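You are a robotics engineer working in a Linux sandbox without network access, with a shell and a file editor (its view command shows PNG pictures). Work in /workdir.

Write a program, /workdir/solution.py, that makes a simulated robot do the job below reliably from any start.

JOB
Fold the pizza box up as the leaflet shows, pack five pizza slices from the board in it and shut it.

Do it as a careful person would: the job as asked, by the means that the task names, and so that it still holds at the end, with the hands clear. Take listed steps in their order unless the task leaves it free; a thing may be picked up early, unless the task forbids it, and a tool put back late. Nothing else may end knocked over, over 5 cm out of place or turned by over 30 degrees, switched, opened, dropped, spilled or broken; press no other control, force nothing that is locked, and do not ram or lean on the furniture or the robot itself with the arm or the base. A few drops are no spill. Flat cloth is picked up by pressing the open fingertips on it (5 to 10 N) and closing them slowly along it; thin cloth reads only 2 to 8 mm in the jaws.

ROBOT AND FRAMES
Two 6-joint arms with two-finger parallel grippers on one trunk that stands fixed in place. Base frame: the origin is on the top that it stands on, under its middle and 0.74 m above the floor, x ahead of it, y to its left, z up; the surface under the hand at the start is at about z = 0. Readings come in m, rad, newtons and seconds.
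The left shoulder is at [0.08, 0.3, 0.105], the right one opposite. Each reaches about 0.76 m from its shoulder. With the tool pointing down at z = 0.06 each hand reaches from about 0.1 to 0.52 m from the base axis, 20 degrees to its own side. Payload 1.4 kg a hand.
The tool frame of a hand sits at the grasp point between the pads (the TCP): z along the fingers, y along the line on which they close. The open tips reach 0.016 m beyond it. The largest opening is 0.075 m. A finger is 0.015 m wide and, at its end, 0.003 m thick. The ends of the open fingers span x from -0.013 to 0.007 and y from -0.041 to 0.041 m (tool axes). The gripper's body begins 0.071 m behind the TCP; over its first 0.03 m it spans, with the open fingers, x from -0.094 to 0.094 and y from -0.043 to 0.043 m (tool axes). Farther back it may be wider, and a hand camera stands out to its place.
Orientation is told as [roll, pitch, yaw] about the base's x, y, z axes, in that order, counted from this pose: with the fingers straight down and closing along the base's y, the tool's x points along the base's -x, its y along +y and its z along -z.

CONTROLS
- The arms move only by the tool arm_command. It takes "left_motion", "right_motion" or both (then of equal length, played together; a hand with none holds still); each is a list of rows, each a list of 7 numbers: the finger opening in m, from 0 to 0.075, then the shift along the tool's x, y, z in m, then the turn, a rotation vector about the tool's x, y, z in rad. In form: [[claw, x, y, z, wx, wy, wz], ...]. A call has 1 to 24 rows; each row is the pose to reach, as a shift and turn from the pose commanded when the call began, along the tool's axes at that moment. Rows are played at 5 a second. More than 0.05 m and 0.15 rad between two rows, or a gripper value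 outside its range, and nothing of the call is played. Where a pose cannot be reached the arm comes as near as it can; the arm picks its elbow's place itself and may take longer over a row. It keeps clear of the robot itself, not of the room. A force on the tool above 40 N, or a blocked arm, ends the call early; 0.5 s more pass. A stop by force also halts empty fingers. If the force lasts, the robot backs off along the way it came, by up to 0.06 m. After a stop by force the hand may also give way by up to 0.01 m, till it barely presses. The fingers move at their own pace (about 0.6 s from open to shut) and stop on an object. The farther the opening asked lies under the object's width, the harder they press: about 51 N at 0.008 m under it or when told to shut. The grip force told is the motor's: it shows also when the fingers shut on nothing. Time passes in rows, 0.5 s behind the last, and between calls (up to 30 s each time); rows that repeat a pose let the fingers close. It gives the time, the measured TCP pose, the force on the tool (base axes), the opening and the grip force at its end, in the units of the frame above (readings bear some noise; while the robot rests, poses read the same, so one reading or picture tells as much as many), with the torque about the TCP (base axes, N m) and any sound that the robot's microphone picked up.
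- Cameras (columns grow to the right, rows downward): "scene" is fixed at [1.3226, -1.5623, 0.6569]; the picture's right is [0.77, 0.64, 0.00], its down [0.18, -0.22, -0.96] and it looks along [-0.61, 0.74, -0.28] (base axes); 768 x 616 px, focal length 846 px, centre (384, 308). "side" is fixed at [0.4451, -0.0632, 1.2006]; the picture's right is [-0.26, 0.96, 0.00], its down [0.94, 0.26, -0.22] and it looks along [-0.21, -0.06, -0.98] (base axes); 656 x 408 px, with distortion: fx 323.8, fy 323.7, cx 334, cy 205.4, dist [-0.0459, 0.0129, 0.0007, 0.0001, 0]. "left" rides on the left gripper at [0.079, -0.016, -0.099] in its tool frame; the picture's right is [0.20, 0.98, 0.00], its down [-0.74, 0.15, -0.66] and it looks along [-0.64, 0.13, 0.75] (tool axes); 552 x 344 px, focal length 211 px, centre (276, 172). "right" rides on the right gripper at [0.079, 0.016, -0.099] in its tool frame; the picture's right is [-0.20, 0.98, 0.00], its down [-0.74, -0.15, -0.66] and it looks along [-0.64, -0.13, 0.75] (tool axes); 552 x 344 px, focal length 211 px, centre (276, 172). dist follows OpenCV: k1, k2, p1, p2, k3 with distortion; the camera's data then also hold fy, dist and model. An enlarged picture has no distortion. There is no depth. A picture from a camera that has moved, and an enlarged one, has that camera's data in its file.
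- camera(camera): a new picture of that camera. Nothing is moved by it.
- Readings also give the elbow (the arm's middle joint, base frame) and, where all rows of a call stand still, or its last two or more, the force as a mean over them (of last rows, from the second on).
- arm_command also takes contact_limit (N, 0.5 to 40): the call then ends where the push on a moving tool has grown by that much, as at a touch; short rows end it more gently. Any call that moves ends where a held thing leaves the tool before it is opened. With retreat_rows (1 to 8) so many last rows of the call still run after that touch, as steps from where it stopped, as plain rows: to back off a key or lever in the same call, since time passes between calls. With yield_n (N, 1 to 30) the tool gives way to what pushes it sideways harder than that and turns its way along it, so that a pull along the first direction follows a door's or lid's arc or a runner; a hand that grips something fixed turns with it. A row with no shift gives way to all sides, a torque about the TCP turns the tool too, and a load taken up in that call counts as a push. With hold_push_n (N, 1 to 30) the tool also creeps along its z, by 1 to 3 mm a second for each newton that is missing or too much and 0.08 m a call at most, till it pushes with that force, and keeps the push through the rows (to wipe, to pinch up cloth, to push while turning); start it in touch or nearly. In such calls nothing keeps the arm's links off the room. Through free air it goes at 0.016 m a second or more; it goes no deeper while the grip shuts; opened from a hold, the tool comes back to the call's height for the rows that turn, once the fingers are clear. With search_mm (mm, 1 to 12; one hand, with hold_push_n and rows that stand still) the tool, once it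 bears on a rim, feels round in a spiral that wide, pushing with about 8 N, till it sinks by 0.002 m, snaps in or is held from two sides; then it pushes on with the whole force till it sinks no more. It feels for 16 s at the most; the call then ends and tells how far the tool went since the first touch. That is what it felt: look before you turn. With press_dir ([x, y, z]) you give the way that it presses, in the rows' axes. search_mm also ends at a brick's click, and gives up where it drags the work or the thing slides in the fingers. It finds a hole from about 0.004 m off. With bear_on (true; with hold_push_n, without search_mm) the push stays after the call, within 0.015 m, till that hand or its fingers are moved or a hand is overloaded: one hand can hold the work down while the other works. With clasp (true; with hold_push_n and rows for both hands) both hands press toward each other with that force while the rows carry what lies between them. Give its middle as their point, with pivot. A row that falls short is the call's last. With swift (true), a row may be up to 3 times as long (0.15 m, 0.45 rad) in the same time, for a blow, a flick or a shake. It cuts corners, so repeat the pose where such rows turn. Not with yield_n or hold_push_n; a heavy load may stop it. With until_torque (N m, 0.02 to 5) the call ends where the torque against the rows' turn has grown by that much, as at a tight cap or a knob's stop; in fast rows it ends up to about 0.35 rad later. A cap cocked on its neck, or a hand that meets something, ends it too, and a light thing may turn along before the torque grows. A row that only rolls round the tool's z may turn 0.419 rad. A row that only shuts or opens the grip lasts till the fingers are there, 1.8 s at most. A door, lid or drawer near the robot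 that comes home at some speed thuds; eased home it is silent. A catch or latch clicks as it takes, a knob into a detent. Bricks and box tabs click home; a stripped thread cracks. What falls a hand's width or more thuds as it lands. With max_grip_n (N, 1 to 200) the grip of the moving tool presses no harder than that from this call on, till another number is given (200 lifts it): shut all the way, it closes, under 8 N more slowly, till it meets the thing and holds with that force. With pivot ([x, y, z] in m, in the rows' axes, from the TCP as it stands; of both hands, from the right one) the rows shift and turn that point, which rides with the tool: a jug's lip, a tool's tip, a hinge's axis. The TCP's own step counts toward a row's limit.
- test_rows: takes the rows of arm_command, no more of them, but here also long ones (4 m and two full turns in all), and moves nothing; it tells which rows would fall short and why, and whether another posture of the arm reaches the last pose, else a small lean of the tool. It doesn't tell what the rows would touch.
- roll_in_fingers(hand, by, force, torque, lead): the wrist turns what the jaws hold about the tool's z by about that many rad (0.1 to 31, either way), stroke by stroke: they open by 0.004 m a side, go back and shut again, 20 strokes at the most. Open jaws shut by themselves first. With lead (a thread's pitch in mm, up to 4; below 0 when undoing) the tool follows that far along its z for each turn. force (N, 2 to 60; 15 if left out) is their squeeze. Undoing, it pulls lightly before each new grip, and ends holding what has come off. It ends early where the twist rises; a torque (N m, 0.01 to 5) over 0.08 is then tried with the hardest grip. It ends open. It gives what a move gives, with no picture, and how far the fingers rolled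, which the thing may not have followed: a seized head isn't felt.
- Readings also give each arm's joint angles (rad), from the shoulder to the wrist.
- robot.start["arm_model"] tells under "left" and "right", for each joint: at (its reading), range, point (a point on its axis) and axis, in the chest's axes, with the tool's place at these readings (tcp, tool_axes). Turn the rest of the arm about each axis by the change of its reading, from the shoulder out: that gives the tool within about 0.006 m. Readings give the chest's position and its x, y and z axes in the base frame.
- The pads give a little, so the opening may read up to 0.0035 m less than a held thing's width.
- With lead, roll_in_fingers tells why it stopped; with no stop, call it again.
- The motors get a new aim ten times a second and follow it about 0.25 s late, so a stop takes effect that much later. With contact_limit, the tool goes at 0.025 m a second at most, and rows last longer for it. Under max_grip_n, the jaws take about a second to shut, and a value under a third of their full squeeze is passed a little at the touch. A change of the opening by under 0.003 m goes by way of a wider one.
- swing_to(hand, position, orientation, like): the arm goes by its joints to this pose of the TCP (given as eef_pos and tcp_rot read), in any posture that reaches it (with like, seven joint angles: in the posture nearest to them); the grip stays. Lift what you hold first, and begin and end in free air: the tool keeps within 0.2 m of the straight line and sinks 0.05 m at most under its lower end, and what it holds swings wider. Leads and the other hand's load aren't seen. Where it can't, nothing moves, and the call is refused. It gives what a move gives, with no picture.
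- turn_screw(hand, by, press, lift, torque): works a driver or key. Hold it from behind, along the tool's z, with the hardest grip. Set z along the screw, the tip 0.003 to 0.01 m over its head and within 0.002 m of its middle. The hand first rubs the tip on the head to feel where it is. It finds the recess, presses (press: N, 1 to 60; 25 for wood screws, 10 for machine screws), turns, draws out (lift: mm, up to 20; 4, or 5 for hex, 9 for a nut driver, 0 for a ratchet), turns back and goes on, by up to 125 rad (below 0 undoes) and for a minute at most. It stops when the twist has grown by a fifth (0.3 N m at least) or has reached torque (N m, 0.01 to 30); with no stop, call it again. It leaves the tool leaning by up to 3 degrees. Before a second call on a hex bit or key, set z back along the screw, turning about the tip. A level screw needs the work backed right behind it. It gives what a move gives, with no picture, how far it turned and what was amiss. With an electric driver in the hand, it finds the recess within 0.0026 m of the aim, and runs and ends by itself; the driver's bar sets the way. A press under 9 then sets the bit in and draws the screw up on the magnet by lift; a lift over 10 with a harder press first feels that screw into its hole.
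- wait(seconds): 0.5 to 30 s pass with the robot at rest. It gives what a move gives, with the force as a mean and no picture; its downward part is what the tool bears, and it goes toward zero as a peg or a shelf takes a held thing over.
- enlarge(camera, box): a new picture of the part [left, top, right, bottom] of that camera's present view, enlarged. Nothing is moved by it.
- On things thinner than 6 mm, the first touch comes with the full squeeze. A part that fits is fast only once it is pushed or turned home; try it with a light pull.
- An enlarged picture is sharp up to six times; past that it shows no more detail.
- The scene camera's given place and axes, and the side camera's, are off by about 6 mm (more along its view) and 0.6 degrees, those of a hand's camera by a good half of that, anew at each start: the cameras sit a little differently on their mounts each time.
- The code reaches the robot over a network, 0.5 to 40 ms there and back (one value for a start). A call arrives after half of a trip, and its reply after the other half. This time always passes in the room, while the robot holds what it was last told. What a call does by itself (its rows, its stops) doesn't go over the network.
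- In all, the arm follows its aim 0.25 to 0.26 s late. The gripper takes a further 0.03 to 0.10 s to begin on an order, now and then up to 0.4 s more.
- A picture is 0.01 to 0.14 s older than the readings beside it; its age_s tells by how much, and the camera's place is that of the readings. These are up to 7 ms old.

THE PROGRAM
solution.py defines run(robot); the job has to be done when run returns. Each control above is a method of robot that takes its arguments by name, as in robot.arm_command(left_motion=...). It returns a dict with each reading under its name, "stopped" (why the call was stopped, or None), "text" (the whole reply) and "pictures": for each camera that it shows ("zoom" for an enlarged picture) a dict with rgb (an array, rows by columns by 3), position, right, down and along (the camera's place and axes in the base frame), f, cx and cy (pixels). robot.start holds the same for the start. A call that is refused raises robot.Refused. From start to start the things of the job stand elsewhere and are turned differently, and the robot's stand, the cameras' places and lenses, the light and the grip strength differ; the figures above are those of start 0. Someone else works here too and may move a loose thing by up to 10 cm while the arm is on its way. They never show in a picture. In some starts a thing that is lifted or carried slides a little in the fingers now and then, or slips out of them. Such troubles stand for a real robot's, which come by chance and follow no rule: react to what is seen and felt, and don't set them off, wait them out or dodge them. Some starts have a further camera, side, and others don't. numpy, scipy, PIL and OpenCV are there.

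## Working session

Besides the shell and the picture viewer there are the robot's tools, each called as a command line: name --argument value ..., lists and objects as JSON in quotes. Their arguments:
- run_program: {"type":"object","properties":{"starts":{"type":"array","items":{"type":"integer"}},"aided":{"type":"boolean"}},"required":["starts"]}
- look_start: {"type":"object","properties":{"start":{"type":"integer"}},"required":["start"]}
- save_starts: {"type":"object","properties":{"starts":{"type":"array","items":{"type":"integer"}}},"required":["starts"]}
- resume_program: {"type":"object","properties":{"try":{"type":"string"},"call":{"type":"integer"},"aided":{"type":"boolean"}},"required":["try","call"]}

Start 0 reads:
time: 0.0
left_eef_pos: [0.3995, 0.2964, 0.1304]
left_tcp_rot: [-0.009, -0.009, 0.007]
left_force: [-0.1, -0.4, 0.3]
left_torque: [0.0, -0.04, 0.0]
left_width: 0.0751
left_gripper_force: 0.2
left_joint angles: [0.005, 0.431, 0.0, 1.276, 1.426, 1.562, 0.012]
left_elbow: [0.1904, 0.2972, 0.3463]
right_eef_pos: [0.3996, -0.2966, 0.1308]
right_tcp_rot: [0.005, -0.011, -0.007]
right_force: [-0.5, 0.9, 0.4]
right_torque: [-0.02, -0.02, 0.0]
right_width: 0.075
right_gripper_force: 0.0
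right_joint angles: [0.005, 0.433, 0.0, 1.272, 1.426, 1.566, 0.012]
right_elbow: [0.1909, -0.2983, 0.3461]
chest position: [-0.0001, -0.0, 0.1051]
chest axes: [[1.0, 0.0, 0.0], [0.0, 1.0, 0.0], [0.0, 0.0, 1.0]]
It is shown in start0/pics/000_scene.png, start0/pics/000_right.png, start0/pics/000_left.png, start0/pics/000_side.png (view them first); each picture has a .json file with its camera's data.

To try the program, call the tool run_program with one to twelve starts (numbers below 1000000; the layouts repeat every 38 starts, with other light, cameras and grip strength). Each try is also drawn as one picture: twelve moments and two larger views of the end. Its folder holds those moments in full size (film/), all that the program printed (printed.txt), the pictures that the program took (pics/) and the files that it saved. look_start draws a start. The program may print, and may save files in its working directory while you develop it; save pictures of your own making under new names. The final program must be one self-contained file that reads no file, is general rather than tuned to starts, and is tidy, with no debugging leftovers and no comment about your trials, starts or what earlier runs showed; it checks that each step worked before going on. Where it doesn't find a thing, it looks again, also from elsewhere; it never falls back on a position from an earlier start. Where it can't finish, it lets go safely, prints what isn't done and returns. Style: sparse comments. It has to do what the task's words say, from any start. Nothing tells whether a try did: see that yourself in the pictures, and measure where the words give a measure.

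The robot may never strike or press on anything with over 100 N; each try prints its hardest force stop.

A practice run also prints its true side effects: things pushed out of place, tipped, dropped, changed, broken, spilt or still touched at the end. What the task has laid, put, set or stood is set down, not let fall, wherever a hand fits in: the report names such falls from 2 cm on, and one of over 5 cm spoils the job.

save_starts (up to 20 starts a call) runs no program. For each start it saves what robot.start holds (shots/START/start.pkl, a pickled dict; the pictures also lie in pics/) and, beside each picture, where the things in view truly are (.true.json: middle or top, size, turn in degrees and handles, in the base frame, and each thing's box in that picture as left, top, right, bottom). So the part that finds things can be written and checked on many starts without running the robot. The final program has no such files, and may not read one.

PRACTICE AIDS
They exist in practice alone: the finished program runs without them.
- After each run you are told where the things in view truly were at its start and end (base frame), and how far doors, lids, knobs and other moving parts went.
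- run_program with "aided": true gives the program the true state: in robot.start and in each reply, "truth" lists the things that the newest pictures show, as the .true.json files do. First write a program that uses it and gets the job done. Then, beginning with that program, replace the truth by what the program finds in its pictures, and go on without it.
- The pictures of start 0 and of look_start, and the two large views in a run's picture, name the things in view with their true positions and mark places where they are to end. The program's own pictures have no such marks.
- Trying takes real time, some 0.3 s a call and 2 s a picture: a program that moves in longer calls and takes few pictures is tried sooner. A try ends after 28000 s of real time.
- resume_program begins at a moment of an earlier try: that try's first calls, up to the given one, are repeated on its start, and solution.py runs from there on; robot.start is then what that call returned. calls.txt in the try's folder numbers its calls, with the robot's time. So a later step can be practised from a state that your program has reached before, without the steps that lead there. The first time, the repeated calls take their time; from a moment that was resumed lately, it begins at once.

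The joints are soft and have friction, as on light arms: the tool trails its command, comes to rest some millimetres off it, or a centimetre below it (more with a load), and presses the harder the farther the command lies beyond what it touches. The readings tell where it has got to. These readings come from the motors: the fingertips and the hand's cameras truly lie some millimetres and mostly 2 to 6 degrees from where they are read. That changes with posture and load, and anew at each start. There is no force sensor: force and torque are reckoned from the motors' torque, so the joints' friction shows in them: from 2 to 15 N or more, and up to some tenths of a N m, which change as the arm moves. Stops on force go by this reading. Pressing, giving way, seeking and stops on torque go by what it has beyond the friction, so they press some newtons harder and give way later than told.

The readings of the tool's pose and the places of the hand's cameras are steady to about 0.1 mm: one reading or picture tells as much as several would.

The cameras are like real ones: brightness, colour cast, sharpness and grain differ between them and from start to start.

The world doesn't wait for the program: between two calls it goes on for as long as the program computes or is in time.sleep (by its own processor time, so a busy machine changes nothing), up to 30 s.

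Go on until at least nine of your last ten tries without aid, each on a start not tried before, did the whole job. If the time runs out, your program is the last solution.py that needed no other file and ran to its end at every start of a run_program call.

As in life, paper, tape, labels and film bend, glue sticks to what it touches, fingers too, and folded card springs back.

```bash
cd /workdir; ls -laR . | head -60; cat start0/pics/*.json; nproc; free -g; python3 --version
```

```text
.:
total 16
drwxr-xr-x  4 agent agent 4096 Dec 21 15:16 .
drwxr-xr-x 22 root  root  4096 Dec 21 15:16 ..
drwxr-xr-x  2 agent agent 4096 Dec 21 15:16 pics
drwxr-xr-x  3 agent agent 4096 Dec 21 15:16 start0

./pics:
total 8
drwxr-xr-x 2 agent agent 4096 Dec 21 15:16 .
drwxr-xr-x 4 agent agent 4096 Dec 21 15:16 ..

./start0:
total 12
drwxr-xr-x 3 agent agent 4096 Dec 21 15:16 .
drwxr-xr-x 4 agent agent 4096 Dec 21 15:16 ..
drwxr-xr-x 2 agent agent 4096 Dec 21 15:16 pics

./start0/pics:
total 1316
drwxr-xr-x 2 agent agent   4096 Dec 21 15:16 .
drwxr-xr-x 3 agent agent   4096 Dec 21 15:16 ..
-rw-r--r-- 1 agent agent    198 Jan  1  1970 000_left.json
-rw-r--r-- 1 agent agent 228400 Jan  1  1970 000_left.png
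-rw-r--r-- 1 agent agent    199 Jan  1  1970 000_right.json
-rw-r--r-- 1 agent agent 216699 Jan  1  1970 000_right.png
-rw-r--r-- 1 agent agent    196 Jan  1  1970 000_scene.json
-rw-r--r-- 1 agent agent 531068 Jan  1  1970 000_scene.png
-rw-r--r-- 1 agent agent    277 Jan  1  1970 000_side.json
-rw-r--r-- 1 agent agent 342696 Jan  1  1970 000_side.png
{"position": [0.3198, 0.2812, 0.2286], "right": [-0.2085, 0.978, -0.0117], "down": [0.7325, 0.1641, 0.6607], "along": [0.6482, 0.1292, -0.7505], "f": 210.9, "cx": 276.0, "cy": 172.0, "age_s": 0.036}{"position": [0.3202, -0.2806, 0.2299], "right": [0.211, 0.9775, 0.0063], "down": [0.7312, -0.1621, 0.6625], "along": [0.6486, -0.1353, -0.7489], "f": 210.9, "cx": 276.0, "cy": 172.0, "age_s": 0.026}{"position": [1.3226, -1.5623, 0.6569], "right": [0.7707, 0.6372, 0.0], "down": [0.18, -0.2177, -0.9593], "along": [-0.6112, 0.7393, -0.2825], "f": 846.2, "cx": 384.0, "cy": 308.0, "age_s": 0.066}{"position": [0.4451, -0.0632, 1.2006], "right": [-0.2625, 0.9649, 0.0], "down": [0.9417, 0.2562, -0.2181], "along": [-0.2104, -0.0572, -0.9759], "f": 323.8, "cx": 334.0, "cy": 205.4, "fy": 323.7, "dist": [-0.0459, 0.0129, 0.0007, 0.0001, 0], "model": "radial", "age_s": 0.041}2
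               total        used        free      shared  buff/cache   available
Mem:               3           0           3           0           0           3
Swap:              0           0           0
Python 3.13.15
```

View /workdir/start0/pics/000_scene.png

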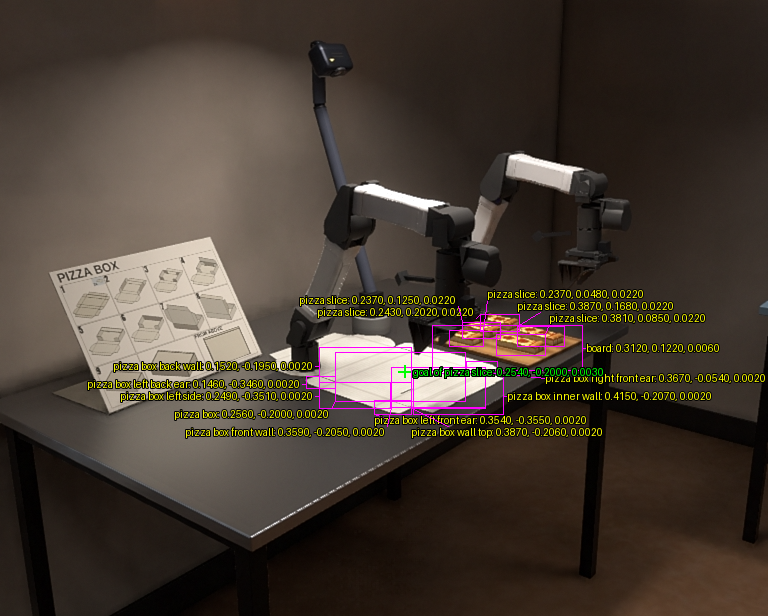

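View /workdir/start0/pics/000_side.png

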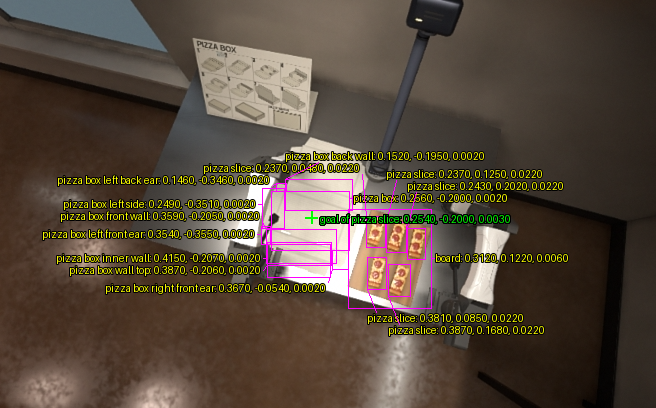

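View /workdir/start0/pics/000_left.png

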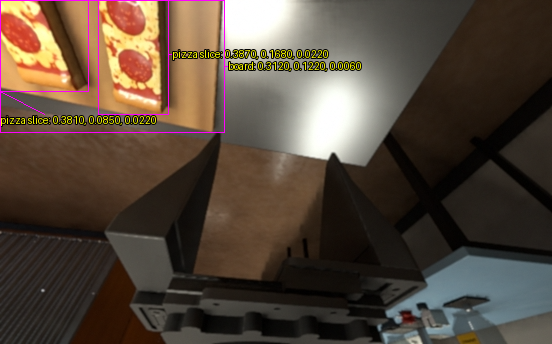

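View /workdir/start0/pics/000_right.png

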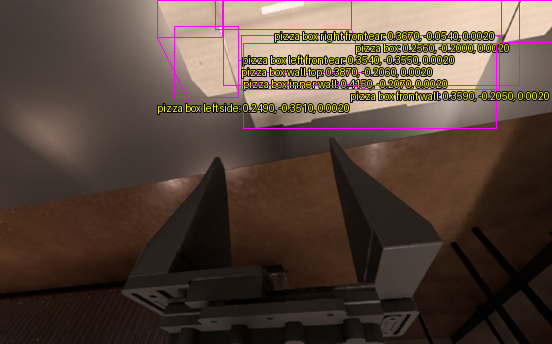

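save_starts --starts '[0,1,2,3,4,5,6,7,8,9,10,11,12,13,14,15,16,17,18,19]'

```text
shots/0: start.pkl, pics/000_scene.true.json, pics/000_right.true.json, pics/000_left.true.json, pics/000_side.true.json
shots/1: start.pkl, pics/000_scene.true.json, pics/000_right.true.json, pics/000_left.true.json, pics/000_side.true.json
shots/2: start.pkl, pics/000_scene.true.json, pics/000_right.true.json, pics/000_left.true.json, pics/000_side.true.json
shots/3: start.pkl, pics/000_scene.true.json, pics/000_right.true.json, pics/000_left.true.json, pics/000_side.true.json
shots/4: start.pkl, pics/000_scene.true.json, pics/000_right.true.json, pics/000_left.true.json, pics/000_side.true.json
shots/5: start.pkl, pics/000_scene.true.json, pics/000_right.true.json, pics/000_left.true.json, pics/000_side.true.json
shots/6: start.pkl, pics/000_scene.true.json, pics/000_right.true.json, pics/000_left.true.json, pics/000_side.true.json
shots/7: start.pkl, pics/000_scene.true.json, pics/000_right.true.json, pics/000_left.true.json, pics/000_side.true.json
shots/8: start.pkl, pics/000_scene.true.json, pics/000_right.true.json, pics/000_left.true.json, pics/000_side.true.json
shots/9: start.pkl, pics/000_scene.true.json, pics/000_right.true.json, pics/000_left.true.json, pics/000_side.true.json
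shots/10: start.pkl, pics/000_scene.true.json, pics/000_right.true.json, pics/000_left.true.json, pics/000_side.true.json
shots/11: start.pkl, pics/000_scene.true.json, pics/000_right.true.json, pics/000_left.true.json, pics/000_side.true.json
shots/12: start.pkl, pics/000_scene.true.json, pics/000_right.true.json, pics/000_left.true.json, pics/000_side.true.json
shots/13: start.pkl, pics/000_scene.true.json, pics/000_right.true.json, pics/000_left.true.json, pics/000_side.true.json
shots/14: start.pkl, pics/000_scene.true.json, pics/000_right.true.json, pics/000_left.true.json, pics/000_side.true.json
shots/15: start.pkl, pics/000_scene.true.json, pics/000_right.true.json, pics/000_left.true.json, pics/000_side.true.json
shots/16: start.pkl, pics/000_scene.true.json, pics/000_right.true.json, pics/000_left.true.json, pics/000_side.true.json
shots/17: start.pkl, pics/000_scene.true.json, pics/000_right.true.json, pics/000_left.true.json, pics/000_side.true.json
shots/18: start.pkl, pics/000_scene.true.json, pics/000_right.true.json, pics/000_left.true.json, pics/000_side.true.json
shots/19: start.pkl, pics/000_scene.true.json, pics/000_right.true.json, pics/000_left.true.json, pics/000_side.true.json
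```

```bash
cd /workdir; ls -R shots | head -50; cat shots/0/pics/*scene.true.json
```

```text
shots:
0
1
10
11
12
13
14
15
16
17
18
19
2
3
4
5
6
7
8
9

shots/0:
pics
start.pkl

shots/0/pics:
000_left.json
000_left.png
000_left.true.json
000_right.json
000_right.png
000_right.true.json
000_scene.json
000_scene.png
000_scene.true.json
000_side.json
000_side.png
000_side.true.json

shots/1:
pics
start.pkl

shots/1/pics:
000_left.json
000_left.png
000_left.true.json
000_right.json
000_right.png
{"time_s": 0.0, "things": [{"name": "pizza box", "centre": [0.256, -0.2, 0.002], "size": [0.253, 0.158, 0.003], "yaw": 87.0, "tilt": 0, "foot_top_z": [0.0, 0.003], "box": [335, 352, 465, 401]}, {"name": "pizza slice", "centre": [0.381, 0.085, 0.022], "size": [0.042, 0.105, 0.02], "yaw": -90.0, "tilt": 0, "foot_top_z": [0.012, 0.032], "box": [496, 334, 545, 355]}, {"name": "pizza box inside", "top": [0.254, -0.2, 0.003], "size": [0.226, 0.121], "yaw": 87.0}, {"name": "pizza slice", "centre": [0.243, 0.202, 0.022], "size": [0.042, 0.105, 0.02], "yaw": -91.0, "tilt": 0, "foot_top_z": [0.012, 0.032], "box": [480, 314, 519, 331]}, {"name": "pizza slice", "centre": [0.387, 0.168, 0.022], "size": [0.042, 0.105, 0.02], "yaw": -97.0, "tilt": 0, "foot_top_z": [0.012, 0.032], "box": [517, 326, 564, 346]}, {"name": "pizza slice", "centre": [0.237, 0.125, 0.022], "size": [0.042, 0.105, 0.02], "yaw": -95.0, "tilt": 0, "foot_top_z": [0.012, 0.032], "box": [462, 322, 500, 338]}, {"name": "pizza slice", "centre": [0.237, 0.048, 0.022], "size": [0.042, 0.105, 0.02], "yaw": -92.0, "tilt": 0, "foot_top_z": [0.012, 0.032], "box": [449, 330, 483, 346]}, {"name": "pizza box left front ear", "centre": [0.354, -0.355, 0.002], "handles": [[0.377, -0.347, 0.002]], "moves": "turns", "axis": [-0.05, -1.0, 0.0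], "pivot": [0.324, -0.355, 0.002], "now": -0.0, "shut_open": [90.0, 0.0], "box": [374, 400, 411, 414]}, {"name": "pizza box inner wall", "centre": [0.415, -0.207, 0.002], "handles": [[0.431, -0.208, 0.002]], "moves": "turns", "axis": [-0.05, -1.0, 0.0], "pivot": [0.39, -0.206, 0.002], "now": -0.0, "shut_open": [90.0, 0.0], "box": [413, 373, 503, 414]}, {"name": "pizza box wall top", "centre": [0.387, -0.206, 0.002], "moves": "turns", "axis": [-0.05, -1.0, 0.0], "pivot": [0.384, -0.206, 0.002], "now": -0.0, "shut_open": [90.0, 0.0], "box": [411, 373, 485, 408]}, {"name": "pizza box front wall", "centre": [0.359, -0.205, 0.002], "moves": "turns", "axis": [-0.05, -1.0, 0.0], "pivot": [0.335, -0.203, 0.002], "now": -0.0, "shut_open": [90.0, 0.0], "box": [391, 367, 485, 407]}, {"name": "pizza box left side", "centre": [0.249, -0.351, 0.002], "moves": "turns", "axis": [-1.0, 0.05, 0.0], "pivot": [0.25, -0.326, 0.002], "now": 0.0, "shut_open": [90.0, 0.0], "box": [319, 382, 390, 408]}, {"name": "board", "centre": [0.312, 0.122, 0.006], "size": [0.235, 0.3, 0.012], "yaw": -93.0, "tilt": 0, "foot_top_z": [0.0, 0.012], "box": [432, 325, 582, 370]}, {"name": "pizza box right front ear", "centre": [0.367, -0.054, 0.002], "handles": [[0.39, -0.059, 0.002]], "moves": "turns", "axis": [-0.05, -1.0, 0.0], "pivot": [0.338, -0.052, 0.002], "now": -0.0, "shut_open": [90.0, 0.0], "box": [466, 361, 497, 373]}, {"name": "pizza box left back ear", "centre": [0.146, -0.346, 0.002], "handles": [[0.125, -0.335, 0.002]], "moves": "turns", "axis": [0.05, 1.0, 0.0], "pivot": [0.173, -0.348, 0.002], "now": 0.0, "shut_open": [90.0, 0.0], "box": [306, 376, 335, 388]}, {"name": "pizza box back wall", "centre": [0.152, -0.195, 0.002], "moves": "turns", "axis": [0.05, 1.0, 0.0], "pivot": [0.177, -0.196,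 0.002], "now": -0.0, "shut_open": [90.0, 0.0], "box": [319, 347, 411, 382]}]}
```

```bash
cd /workdir; cat > solution.py <<'EOF'
def run(robot):
    print(robot.start.keys())
    print(robot.start['text'])
    print(robot.start['arm_model'])
    print(robot.start.get('truth'))
    robot.enlarge(camera='scene', box=[40,230,270,420])
    robot.enlarge(camera='scene', box=[50,250,170,350])
    robot.enlarge(camera='scene', box=[130,230,250,330])
    robot.enlarge(camera='scene', box=[70,320,190,420])
    robot.enlarge(camera='scene', box=[150,290,270,390])
    robot.enlarge(camera='side', box=[185,30,325,140])
    robot.enlarge(camera='side', box=[230,130,450,320])
    robot.enlarge(camera='scene', box=[260,290,520,440])
EOF
python3 - <<'EOF'
import json,glob
for s in range(20):
    th={}
    sl=[]
    for f in glob.glob(f'shots/{s}/pics/*.true.json'):
        for t in json.load(open(f))['things']:
            if t['name']=='pizza slice':
                if t['centre'] not in [x['centre'] for x in sl]: sl.append(t)
            else: th[t['name']]=t
    b=th['pizza box']; bo=th['board']
    print(s,b['centre'],b['size'],b['yaw'],'board',bo['centre'],bo['size'],bo['yaw'],len(sl),sl[0]['size'], [n for n in th if not n.startswith('pizza box') and n!='board'])
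EOF
```

```text
0 [0.256, -0.2, 0.002] [0.253, 0.158, 0.003] 87.0 board [0.312, 0.122, 0.006] [0.235, 0.3, 0.012] -93.0 5 [0.042, 0.105, 0.02] []
1 [0.298, -0.133, 0.002] [0.253, 0.158, 0.003] 91.0 board [0.303, 0.199, 0.006] [0.235, 0.3, 0.012] 101.0 5 [0.042, 0.105, 0.02] []
2 [0.431, -0.309, 0.002] [0.253, 0.158, 0.003] 103.0 board [0.377, 0.116, 0.006] [0.235, 0.3, 0.012] 142.0 5 [0.042, 0.105, 0.02] []
3 [0.221, 0.09, 0.002] [0.253, 0.158, 0.003] 133.0 board [0.512, 0.303, 0.006] [0.235, 0.3, 0.012] 58.0 5 [0.042, 0.105, 0.02] []
4 [0.302, -0.263, 0.002] [0.253, 0.158, 0.003] 119.0 board [0.24, 0.115, 0.006] [0.235, 0.3, 0.012] 3.0 5 [0.042, 0.105, 0.02] []
5 [0.252, 0.087, 0.002] [0.253, 0.158, 0.003] 77.0 board [0.494, 0.363, 0.006] [0.235, 0.3, 0.012] -143.0 5 [0.042, 0.105, 0.02] []
6 [0.224, 0.055, 0.002] [0.253, 0.158, 0.003] 51.0 board [0.465, 0.311, 0.006] [0.235, 0.3, 0.012] 59.0 5 [0.042, 0.105, 0.02] []
7 [0.348, -0.143, 0.002] [0.253, 0.158, 0.003] 82.0 board [0.317, 0.243, 0.006] [0.235, 0.3, 0.012] -138.0 5 [0.042, 0.105, 0.02] []
8 [0.255, -0.305, 0.002] [0.253, 0.158, 0.003] 98.0 board [0.289, 0.047, 0.006] [0.235, 0.3, 0.012] 107.0 5 [0.042, 0.105, 0.02] []Traceback (most recent call last):
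  File "<stdin>", line 10, in <module>
KeyError: 'board'
```

run_program --starts '[0]' --aided true

```text
start 0: the program ran to its end; ended at 0 s after 8 calls; force stops 0; side effects: none; picture: runs/002_start0/film.png
truly, at the start (base frame, m): pizza box middle [0.256, -0.2, 0.002], turned 87.0 degrees; pizza slice middle [0.381, 0.085, 0.022], turned -90.0 degrees; pizza box inside top [0.254, -0.2, 0.003], turned 87.0 degrees; pizza slice middle [0.243, 0.202, 0.022], turned -91.0 degrees; pizza slice middle [0.387, 0.168, 0.022], turned -97.0 degrees; pizza slice middle [0.237, 0.125, 0.022], turned -95.0 degrees; pizza slice middle [0.237, 0.048, 0.022], turned -92.0 degrees; pizza box left front ear middle [0.354, -0.355, 0.002], turned to -0.0 degrees (shut 90.0, open 0.0); pizza box inner wall middle [0.415, -0.207, 0.002], turned to -0.0 degrees (shut 90.0, open 0.0); pizza box wall top middle [0.387, -0.206, 0.002], turned to -0.0 degrees (shut 90.0, open 0.0); pizza box front wall middle [0.359, -0.205, 0.002], turned to -0.0 degrees (shut 90.0, open 0.0); pizza box left side middle [0.249, -0.351, 0.002], turned to 0.0 degrees (shut 90.0, open 0.0); board middle [0.312, 0.122, 0.006], turned -93.0 degrees; pizza box right front ear middle [0.367, -0.054, 0.002], turned to -0.0 degrees (shut 90.0, open 0.0); pizza box left back ear middle [0.146, -0.346, 0.002], turned to 0.0 degrees (shut 90.0, open 0.0); pizza box back wall middle [0.152, -0.195, 0.002], turned to -0.0 degrees (shut 90.0, open 0.0)
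truly, at the end (base frame, m): pizza box middle [0.256, -0.2, 0.002], turned 87.0 degrees; pizza slice middle [0.381, 0.085, 0.022], turned -90.0 degrees; pizza box inside top [0.254, -0.2, 0.003], turned 87.0 degrees; pizza slice middle [0.243, 0.202, 0.022], turned -91.0 degrees; pizza slice middle [0.387, 0.168, 0.022], turned -97.0 degrees; pizza slice middle [0.237, 0.125, 0.022], turned -95.0 degrees; pizza slice middle [0.237, 0.048, 0.022], turned -92.0 degrees; pizza box left front ear middle [0.354, -0.355, 0.002], turned to -0.0 degrees (shut 90.0, open 0.0); pizza box inner wall middle [0.415, -0.207, 0.002], turned to -0.0 degrees (shut 90.0, open 0.0); pizza box wall top middle [0.387, -0.206, 0.002], turned to -0.0 degrees (shut 90.0, open 0.0); pizza box front wall middle [0.359, -0.205, 0.002], turned to -0.0 degrees (shut 90.0, open 0.0); pizza box left side middle [0.249, -0.351, 0.002], turned to 0.0 degrees (shut 90.0, open 0.0); board middle [0.312, 0.122, 0.006], turned -93.0 degrees; pizza box right front ear middle [0.367, -0.054, 0.002], turned to -0.0 degrees (shut 90.0, open 0.0); pizza box left back ear middle [0.146, -0.346, 0.002], turned to 0.0 degrees (shut 90.0, open 0.0); pizza box back wall middle [0.152, -0.195, 0.002], turned to -0.0 degrees (shut 90.0, open 0.0)
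truly, parts that move: pizza box left front ear turns from 90 (shut) to 0 (open) degrees: -0 at the start, -0 to -0 on the way, -0 at the end; pizza box inner wall turns from 90 (shut) to 0 (open) degrees: -0 at the start, -0 to -0 on the way, -0 at the end; pizza box wall top turns from 90 (shut) to 0 (open) degrees: -0 at the start, -0 to -0 on the way, -0 at the end; pizza box front wall turns from 90 (shut) to 0 (open) degrees: -0 at the start, -0 to -0 on the way, -0 at the end; pizza box left side turns from 90 (shut) to 0 (open) degrees: 0 at the start, 0 to 0 on the way, 0 at the end; pizza box right front ear turns from 90 (shut) to 0 (open) degrees: -0 at the start, -0 to -0 on the way, -0 at the end; pizza box left back ear turns from 90 (shut) to 0 (open) degrees: 0 at the start, 0 to 0 on the way, 0 at the end; pizza box back wall turns from 90 (shut) to 0 (open) degrees: -0 at the start, -0 to -0 on the way, -0 at the end
 0.02], 'yaw': -90.0, 'tilt': 0, 'foot_top_z': [0.012, 0.032]}, {'name': 'pizza box inside', 'top': [0.254, -0.2, 0.003], 'size': [0.226, 0.121], 'yaw': 87.0}, {'name': 'pizza slice', 'centre': [0.243, 0.202, 0.022], 'size': [0.042, 0.105, 0.02], 'yaw': -91.0, 'tilt': 0, 'foot_top_z': [0.012, 0.032]}, {'name': 'pizza slice', 'centre': [0.387, 0.168, 0.022], 'size': [0.042, 0.105, 0.02], 'yaw': -97.0, 'tilt': 0, 'foot_top_z': [0.012, 0.032]}, {'name': 'pizza slice', 'centre': [0.237, 0.125, 0.022], 'size': [0.042, 0.105, 0.02], 'yaw': -95.0, 'tilt': 0, 'foot_top_z': [0.012, 0.032]}, {'name': 'pizza slice', 'centre': [0.237, 0.048, 0.022], 'size': [0.042, 0.105, 0.02], 'yaw': -92.0, 'tilt': 0, 'foot_top_z': [0.012, 0.032]}, {'name': 'pizza box left front ear', 'centre': [0.354, -0.355, 0.002], 'handles': [[0.377, -0.347, 0.002]], 'moves': 'turns',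 'axis': [-0.05, -1.0, 0.0], 'pivot': [0.324, -0.355, 0.002], 'now': -0.0, 'shut_open': [90.0, 0.0]}, {'name': 'pizza box inner wall', 'centre': [0.415, -0.207, 0.002], 'handles': [[0.431, -0.208, 0.002]], 'moves': 'turns', 'axis': [-0.05, -1.0, 0.0], 'pivot': [0.39, -0.206, 0.002], 'now': -0.0, 'shut_open': [90.0, 0.0]}, {'name': 'pizza box wall top', 'centre': [0.387, -0.206, 0.002], 'moves': 'turns', 'axis': [-0.05, -1.0, 0.0], 'pivot': [0.384, -0.206, 0.002], 'now': -0.0, 'shut_open': [90.0, 0.0]}, {'name': 'pizza box front wall', 'centre': [0.359, -0.205, 0.002], 'moves': 'turns', 'axis': [-0.05, -1.0, 0.0], 'pivot': [0.335, -0.203, 0.002], 'now': -0.0, 'shut_open': [90.0, 0.0]}, {'name': 'pizza box left side', 'centre': [0.249, -0.351, 0.002], 'moves': 'turns', 'axis': [-1.0, 0.05, 0.0], 'pivot': [0.25, -0.326, 0.002], 'now': 0.0, 'shut_open': [90.0, 0.0]}, {'name': 'board', 'centre': [0.312, 0.122, 0.006], 'size': [0.235, 0.3, 0.012], 'yaw': -93.0, 'tilt': 0, 'foot_top_z': [0.0, 0.012]}, {'name': 'pizza box right front ear', 'centre': [0.367, -0.054, 0.002], 'handles': [[0.39, -0.059, 0.002]], 'moves': 'turns', 'axis': [-0.05, -1.0, 0.0], 'pivot': [0.338, -0.052, 0.002], 'now': -0.0, 'shut_open': [90.0, 0.0]}, {'name': 'pizza box left back ear', 'centre': [0.146, -0.346, 0.002], 'handles': [[0.125, -0.335, 0.002]], 'moves': 'turns', 'axis': [0.05, 1.0, 0.0], 'pivot': [0.173, -0.348, 0.002], 'now': 0.0, 'shut_open': [90.0, 0.0]}, {'name': 'pizza box back wall', 'centre': [0.152, -0.195, 0.002], 'moves': 'turns', 'axis': [0.05, 1.0, 0.0], 'pivot': [0.177, -0.196, 0.002], 'now': -0.0, 'shut_open': [90.0, 0.0]}]
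```

```bash
cd /workdir; ls -R runs | head -60; head -c 5000 runs/002_start0/printed.txt; cat runs/002_start0/calls.txt
```

```text
runs:
002_start0

runs/002_start0:
calls.txt
film
film.png
pics
printed.txt
solution.py

runs/002_start0/film:
00_0s.png
01_0s.png
02_0s.png
03_0s.png
04_0s.png
05_0s.png
06_0s.png
07_0s.png
08_0s.png
09_0s.png
10_0s.png
11_0s.png

runs/002_start0/pics:
000_left.json
000_left.png
000_right.json
000_right.png
000_scene.json
000_scene.png
000_side.json
000_side.png
001_zoom.json
001_zoom.png
002_zoom.json
002_zoom.png
003_zoom.json
003_zoom.png
004_zoom.json
004_zoom.png
005_zoom.json
005_zoom.png
006_zoom.json
006_zoom.png
007_zoom.json
007_zoom.png
008_zoom.json
008_zoom.png
dict_keys(['stopped', 'text', 'time', 'left_eef_pos', 'left_tcp_rot', 'left_force', 'left_torque', 'left_width', 'left_gripper_force', 'left_joint angles', 'left_elbow', 'right_eef_pos', 'right_tcp_rot', 'right_force', 'right_torque', 'right_width', 'right_gripper_force', 'right_joint angles', 'right_elbow', 'chest position', 'chest axes', 'truth', 'pictures', 'arm_model'])
time: 0.0
left_eef_pos: [0.3995, 0.2964, 0.1304]
left_tcp_rot: [-0.009, -0.009, 0.007]
left_force: [-0.1, -0.4, 0.3]
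left_torque: [0.0, -0.04, 0.0]
left_width: 0.0751
left_gripper_force: 0.2
left_joint angles: [0.005, 0.431, 0.0, 1.276, 1.426, 1.562, 0.012]
left_elbow: [0.1904, 0.2972, 0.3463]
right_eef_pos: [0.3996, -0.2966, 0.1308]
right_tcp_rot: [0.005, -0.011, -0.007]
right_force: [-0.5, 0.9, 0.4]
right_torque: [-0.02, -0.02, 0.0]
right_width: 0.075
right_gripper_force: 0.0
right_joint angles: [0.005, 0.433, 0.0, 1.272, 1.426, 1.566, 0.012]
right_elbow: [0.1909, -0.2983, 0.3461]
chest position: [-0.0001, -0.0, 0.1051]
chest axes: [[1.0, 0.0, 0.0], [0.0, 1.0, 0.0], [0.0, 0.0, 1.0]]
{'left': {'at': [0.00454, 0.43197, 0.0, 1.27496, 1.42593, 1.56172, 0.01152], 'range': [[-2.58309, 3.01942], [-1.53589, 2.05949], [0.0, 0.0], [0.03491, 3.05433], [-1.53589, 1.53589], [0.03491, 3.10669], [-2.05949, 2.05949]], 'point': [[0.06, 0.3, -0.0409], [0.08, 0.2999, 0.0], [0.08, 0.2999, 0.0], [0.1905, 0.2994, 0.2398], [0.4414, 0.2983, 0.266], [0.4815, 0.2981, 0.1923], [0.4423, 0.298, 0.1567]], 'axis': [[0.0, 0.0, -1.0], [0.0045, 1.0, 0.0], [0.0, 0.0, 0.0], [0.0045, 1.0, 0.0], [0.0045, 1.0, 0.0], [1.0, -0.0045, 0.0087], [-0.0087, 0.0092, 0.9999]], 'slides': [False, False, False, False, False, False, False], 'tcp': [0.3995, 0.2964, 0.0253], 'tool_axes': [[-0.9999, -0.0071, -0.0086], [-0.007, 0.9999, -0.0092], [0.0087, -0.0092, -0.9999]]}, 'right': {'at': [0.00541, 0.43197, 0.0, 1.27269, 1.42663, 1.56504, 0.01257], 'range': [[-2.58309, 3.01942], [-1.53589, 2.05949], [0.0, 0.0], [0.03491, 3.05433], [-1.53589, 1.53589], [0.03491, 3.10669], [-2.05949, 2.05949]], 'point': [[0.06, -0.3, -0.0409], [0.08, -0.2999, 0.0], [0.08, -0.2999, 0.0], [0.1905, -0.2993, 0.2398], [0.4413, -0.2979, 0.2665], [0.4816, -0.2977, 0.1929], [0.4425, -0.2977, 0.1572]], 'axis': [[0.0, 0.0, 1.0], [-0.0054, 1.0, 0.0], [0.0, 0.0, 0.0],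 [-0.0054, 1.0, 0.0], [-0.0054, 1.0, 0.0], [-0.9999, -0.0054, -0.0102], [0.0101, 0.0058, -0.9999]], 'slides': [False, False, False, False, False, False, False], 'tcp': [0.3998, -0.2966, 0.0258], 'tool_axes': [[-0.9999, 0.0071, -0.0101], [0.0071, 1.0, 0.0058], [0.0101, 0.0058, -0.9999]]}}
[{'name': 'pizza box', 'centre': [0.256, -0.2, 0.002], 'size': [0.253, 0.158, 0.003], 'yaw': 87.0, 'tilt': 0, 'foot_top_z': [0.0, 0.003]}, {'name': 'pizza slice', 'centre': [0.381, 0.085, 0.022], 'size': [0.042, 0.105, 0.02], 'yaw': -90.0, 'tilt': 0, 'foot_top_z': [0.012, 0.032]}, {'name': 'pizza box inside', 'top': [0.254, -0.2, 0.003], 'size': [0.226, 0.121], 'yaw': 87.0}, {'name': 'pizza slice', 'centre': [0.243, 0.202, 0.022], 'size': [0.042, 0.105, 0.02], 'yaw': -91.0, 'tilt': 0, 'foot_top_z': [0.012, 0.032]}, {'name': 'pizza slice', 'centre': [0.387, 0.168, 0.022], 'size': [0.042, 0.105, 0.02], 'yaw': -97.0, 'tilt': 0, 'foot_top_z': [0.012, 0.032]}, {'name': 'pizza slice', 'centre': [0.237, 0.125, 0.022], 'size': [0.042, 0.105, 0.02], 'yaw': -95.0, 'tilt': 0, 'foot_top_z': [0.012, 0.032]}, {'name': 'pizza slice', 'centre': [0.237, 0.048, 0.022], 'size': [0.042, 0.105, 0.02], 'yaw': -92.0, 'tilt': 0, 'foot_top_z': [0.012, 0.032]}, {'name': 'pizza box left front ear', 'centre': [0.354, -0.355, 0.002], 'handles': [[0.377, -0.347, 0.002]], 'moves': 'turns', 'axis': [-0.05, -1.0, 0.0], 'pivot': [0.324, -0.355, 0.002], 'now': -0.0, 'shut_open': [90.0, 0.0]}, {'name': 'pizza box inner wall', 'centre': [0.415, -0.207, 0.002], 'handles': [[0.431, -0.208, 0.002]], 'moves': 'turns', 'axis': [-0.05, -1.0, 0.0], 'pivot': [0.39, -0.206, 0.002], 'now': -0.0, 'shut_open': [90.0, 0.0]}, {'name': 'pizza box wall top', 'centre': [0.387, -0.206, 0.002], 'moves': 'turns', 'axis': [-0.05, -1.0, 0.0], 'pivot':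 [0.384, -0.206, 0.002], 'now': -0.0, 'shut_open': [90.0, 0.0]}, {'name': 'pizza box front wall', 'centre': [0.359, -0.205, 0.002], 'moves': 'turns', 'axis': [-0.05, -1.0, 0.0], 'pivot': [0.335, -0.203, 0.002], 'now': -0.0, 'shut_open': [90.0, 0.0]}, {'name': 'pizza box left side', 'centre': [0.249, -0.351, 0.002], 'moves': 'turns', 'axis': [-1.0, 0.05, 0.0], 'pivot': [0.25, -0.326, 0.002], 'now': 0.0, 'shut_open': [90.0, 0.0]}, {'name': 'board', 'centre': [0.312, 0.122, 0.006], 'size': [0.235, 0.3, 0.012], 'yaw': -93.0, 'tilt': 0, 'foot_top_z': [0.0, 0.012]}, {'name': 'pizza box right front ear', 'centre': [0.367, -0.054, 0.002], 'handles': [[0.39, -0.059, 0.002]], 'moves': 'turns', 'axis': [-0.05, -1.0, 0.0], 'pivot': [0.338, -0.052, 0.002], 'now': -0.0, 'shut_open': [90.0, 0.0]}, {'name': 'pizza box left back ear', 'centre': [0.146, -0.346, 0.002], 'handles': [[0.125, -0.335, 0.002]1 0.1 s enlarge
2 0.1 s enlarge
3 0.1 s enlarge
4 0.1 s enlarge
5 0.2 s enlarge
6 0.2 s enlarge
7 0.2 s enlarge
8 0.2 s enlarge
```

View /workdir/runs/002_start0/pics/001_zoom.png

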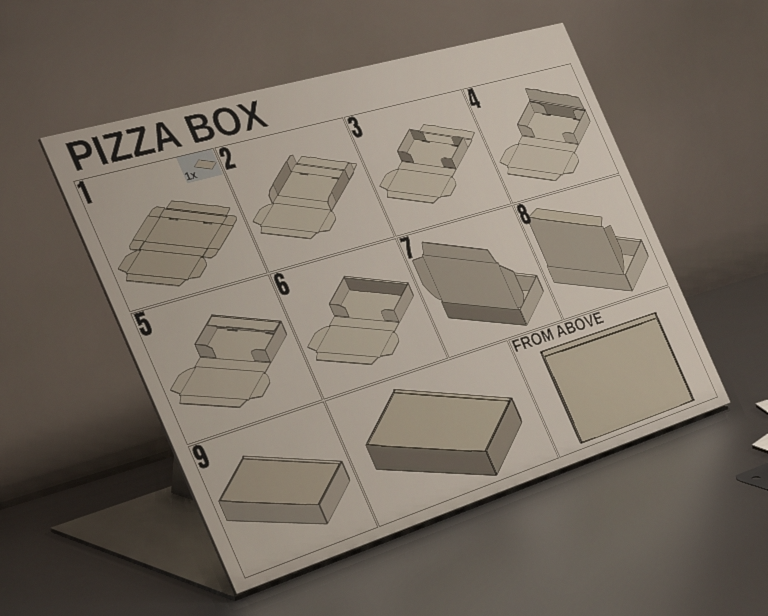

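View /workdir/runs/002_start0/pics/006_zoom.png

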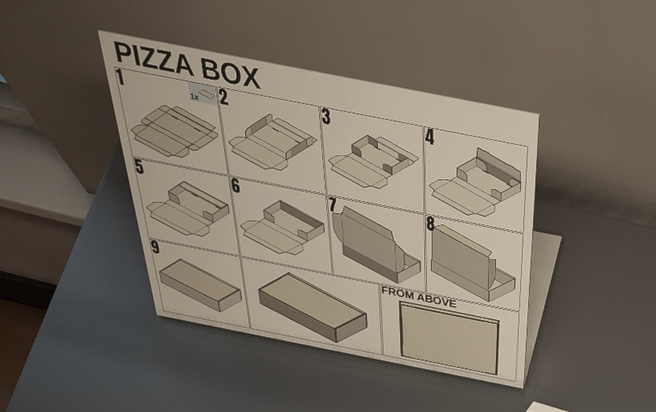

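View /workdir/runs/002_start0/pics/007_zoom.png

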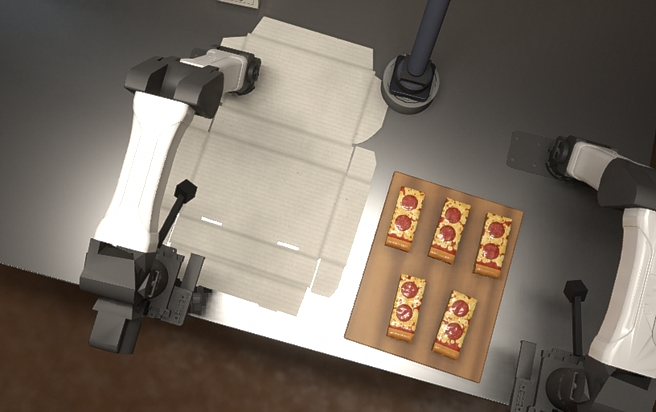

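View /workdir/runs/002_start0/pics/008_zoom.png

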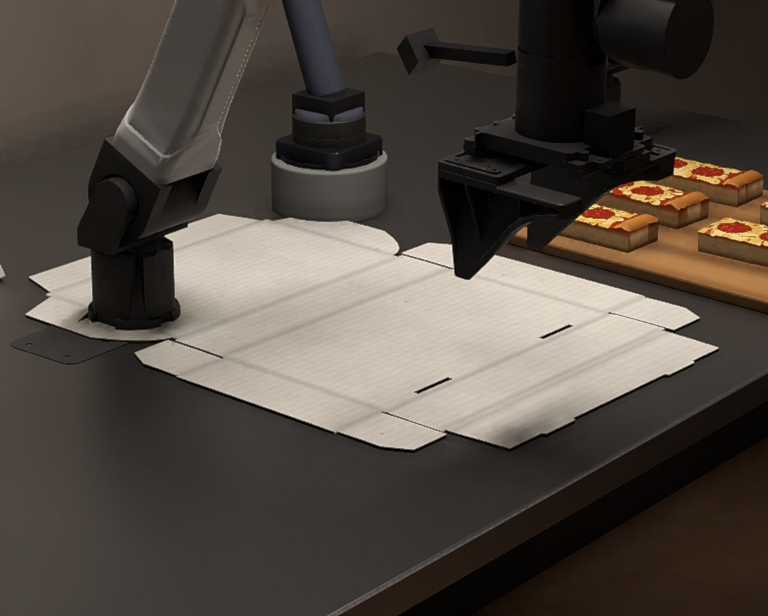

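```bash
cd /workdir; python3 - <<'EOF'
from PIL import Image
ims=[Image.open(f'runs/002_start0/pics/00{i}_zoom.png') for i in (2,3,4,5)]
W,H=ims[0].size
print([i.size for i in ims])
m=Image.new('RGB',(2*W,2*H))
for k,i in enumerate(ims): m.paste(i,((k%2)*W,(k//2)*H))
m.save('pics/leaf.png')
import os
for cam in ('side','scene'):
  for part in (0,1):
    ims=[Image.open(f'shots/{s}/pics/000_{cam}.png') if os.path.exists(f'shots/{s}/pics/000_{cam}.png') else Image.new('RGB',(656,408)) for s in range(part*10,part*10+10)]
    print([i.size for i in ims])
    W,H=(560,350) if cam=='side' else (520,416)
    m=Image.new('RGB',(3*W,4*H))
    for k,i in enumerate(ims): m.paste(i.resize((W,H)),((k%3)*W,(k//3)*H))
    m.save(f'pics/all_{cam}{part}.png')
EOF
python3 - <<'EOF'
import json,glob
for s in range(20):
    th={}
    sl=[]
    for f in glob.glob(f'/workdir/shots/{s}/pics/*.true.json'):
        for t in json.load(open(f))['things']:
            if t['name']=='pizza slice':
                if t['centre'] not in [x['centre'] for x in sl]: sl.append(t)
            else: th[t['name']]=t
    b=th.get('pizza box',{}); bo=th.get('board',{})
    print(s,b.get('centre'),b.get('size'),b.get('yaw'),'board',bo.get('centre'),bo.get('yaw'),len(sl), [n for n in th if not n.startswith('pizza box') and n!='board'], th.get('pizza box front wall',{}).get('centre'))
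EOF
```

```text
[(768, 616), (768, 616), (768, 616), (768, 616)]
[(656, 408), (656, 408), (656, 408), (656, 408), (656, 408), (656, 408), (656, 408), (656, 408), (656, 408), (656, 408)]
[(656, 408), (656, 408), (656, 408), (656, 408), (656, 408), (656, 408), (656, 408), (656, 408), (656, 408), (656, 408)]
[(768, 616), (768, 616), (768, 616), (768, 616), (768, 616), (768, 616), (768, 616), (768, 616), (768, 616), (768, 616)]
[(768, 616), (768, 616), (768, 616), (768, 616), (768, 616), (768, 616), (768, 616), (768, 616), (768, 616), (768, 616)]
0 [0.256, -0.2, 0.002] [0.253, 0.158, 0.003] 87.0 board [0.312, 0.122, 0.006] -93.0 5 [] [0.359, -0.205, 0.002]
1 [0.298, -0.133, 0.002] [0.253, 0.158, 0.003] 91.0 board [0.303, 0.199, 0.006] 101.0 5 [] [0.402, -0.132, 0.002]
2 [0.431, -0.309, 0.002] [0.253, 0.158, 0.003] 103.0 board [0.377, 0.116, 0.006] 142.0 5 [] [0.533, -0.286, 0.002]
3 [0.221, 0.09, 0.002] [0.253, 0.158, 0.003] 133.0 board [0.512, 0.303, 0.006] 58.0 5 [] [0.297, 0.161, 0.002]
4 [0.302, -0.263, 0.002] [0.253, 0.158, 0.003] 119.0 board [0.24, 0.115, 0.006] 3.0 5 [] [0.393, -0.213, 0.002]
5 [0.252, 0.087, 0.002] [0.253, 0.158, 0.003] 77.0 board [0.494, 0.363, 0.006] -143.0 5 [] [0.353, 0.064, 0.002]
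6 [0.224, 0.055, 0.002] [0.253, 0.158, 0.003] 51.0 board [0.465, 0.311, 0.006] 59.0 5 [] [0.305, -0.01, 0.002]
7 [0.348, -0.143, 0.002] [0.253, 0.158, 0.003] 82.0 board [0.317, 0.243, 0.006] -138.0 5 [] [0.451, -0.156, 0.002]
8 [0.255, -0.305, 0.002] [0.253, 0.158, 0.003] 98.0 board [0.289, 0.047, 0.006] 107.0 5 [] [0.358, -0.29, 0.002]
9 [0.352, -0.358, 0.002] [0.253, 0.158, 0.003] -170.0 board None None 5 [] [0.334, -0.256, 0.002]
10 [0.18, 0.054, 0.002] [0.253, 0.158, 0.003] 136.0 board [0.566, 0.274, 0.006] 154.0 5 [] [0.251, 0.129, 0.002]
11 [0.254, 0.164, 0.002] [0.253, 0.158, 0.003] 95.0 board [0.203, 0.563, 0.006] 69.0 5 [] None
12 [0.427, -0.24, 0.002] [0.253, 0.158, 0.003] 89.0 board [0.347, 0.132, 0.006] 23.0 5 [] [0.531, -0.241, 0.002]
13 [0.469, -0.261, 0.002] [0.253, 0.158, 0.003] 80.0 board None None 5 [] [0.572, -0.279, 0.002]
14 [0.262, 0.204, 0.002] [0.253, 0.158, 0.003] 96.0 board None None 5 [] [0.365, 0.216, 0.002]
15 [0.339, -0.239, 0.002] [0.253, 0.158, 0.003] 78.0 board [0.323, 0.111, 0.006] 6.0 5 [] [0.441, -0.261, 0.002]
16 [0.199, 0.074, 0.002] [0.253, 0.158, 0.003] 149.0 board [0.491, 0.4, 0.006] -13.0 5 [] None
17 [0.322, -0.333, 0.002] [0.253, 0.158, 0.003] 74.0 board [0.346, 0.12, 0.006] -97.0 5 [] [0.422, -0.361, 0.002]
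18 [0.278, -0.02, 0.002] [0.253, 0.158, 0.003] 16.0 board None None 5 [] [0.307, -0.119, 0.002]
19 [0.391, -0.302, 0.002] [0.253, 0.158, 0.003] 89.0 board [0.349, 0.105, 0.006] 148.0 5 [] [0.494, -0.304, 0.002]
```

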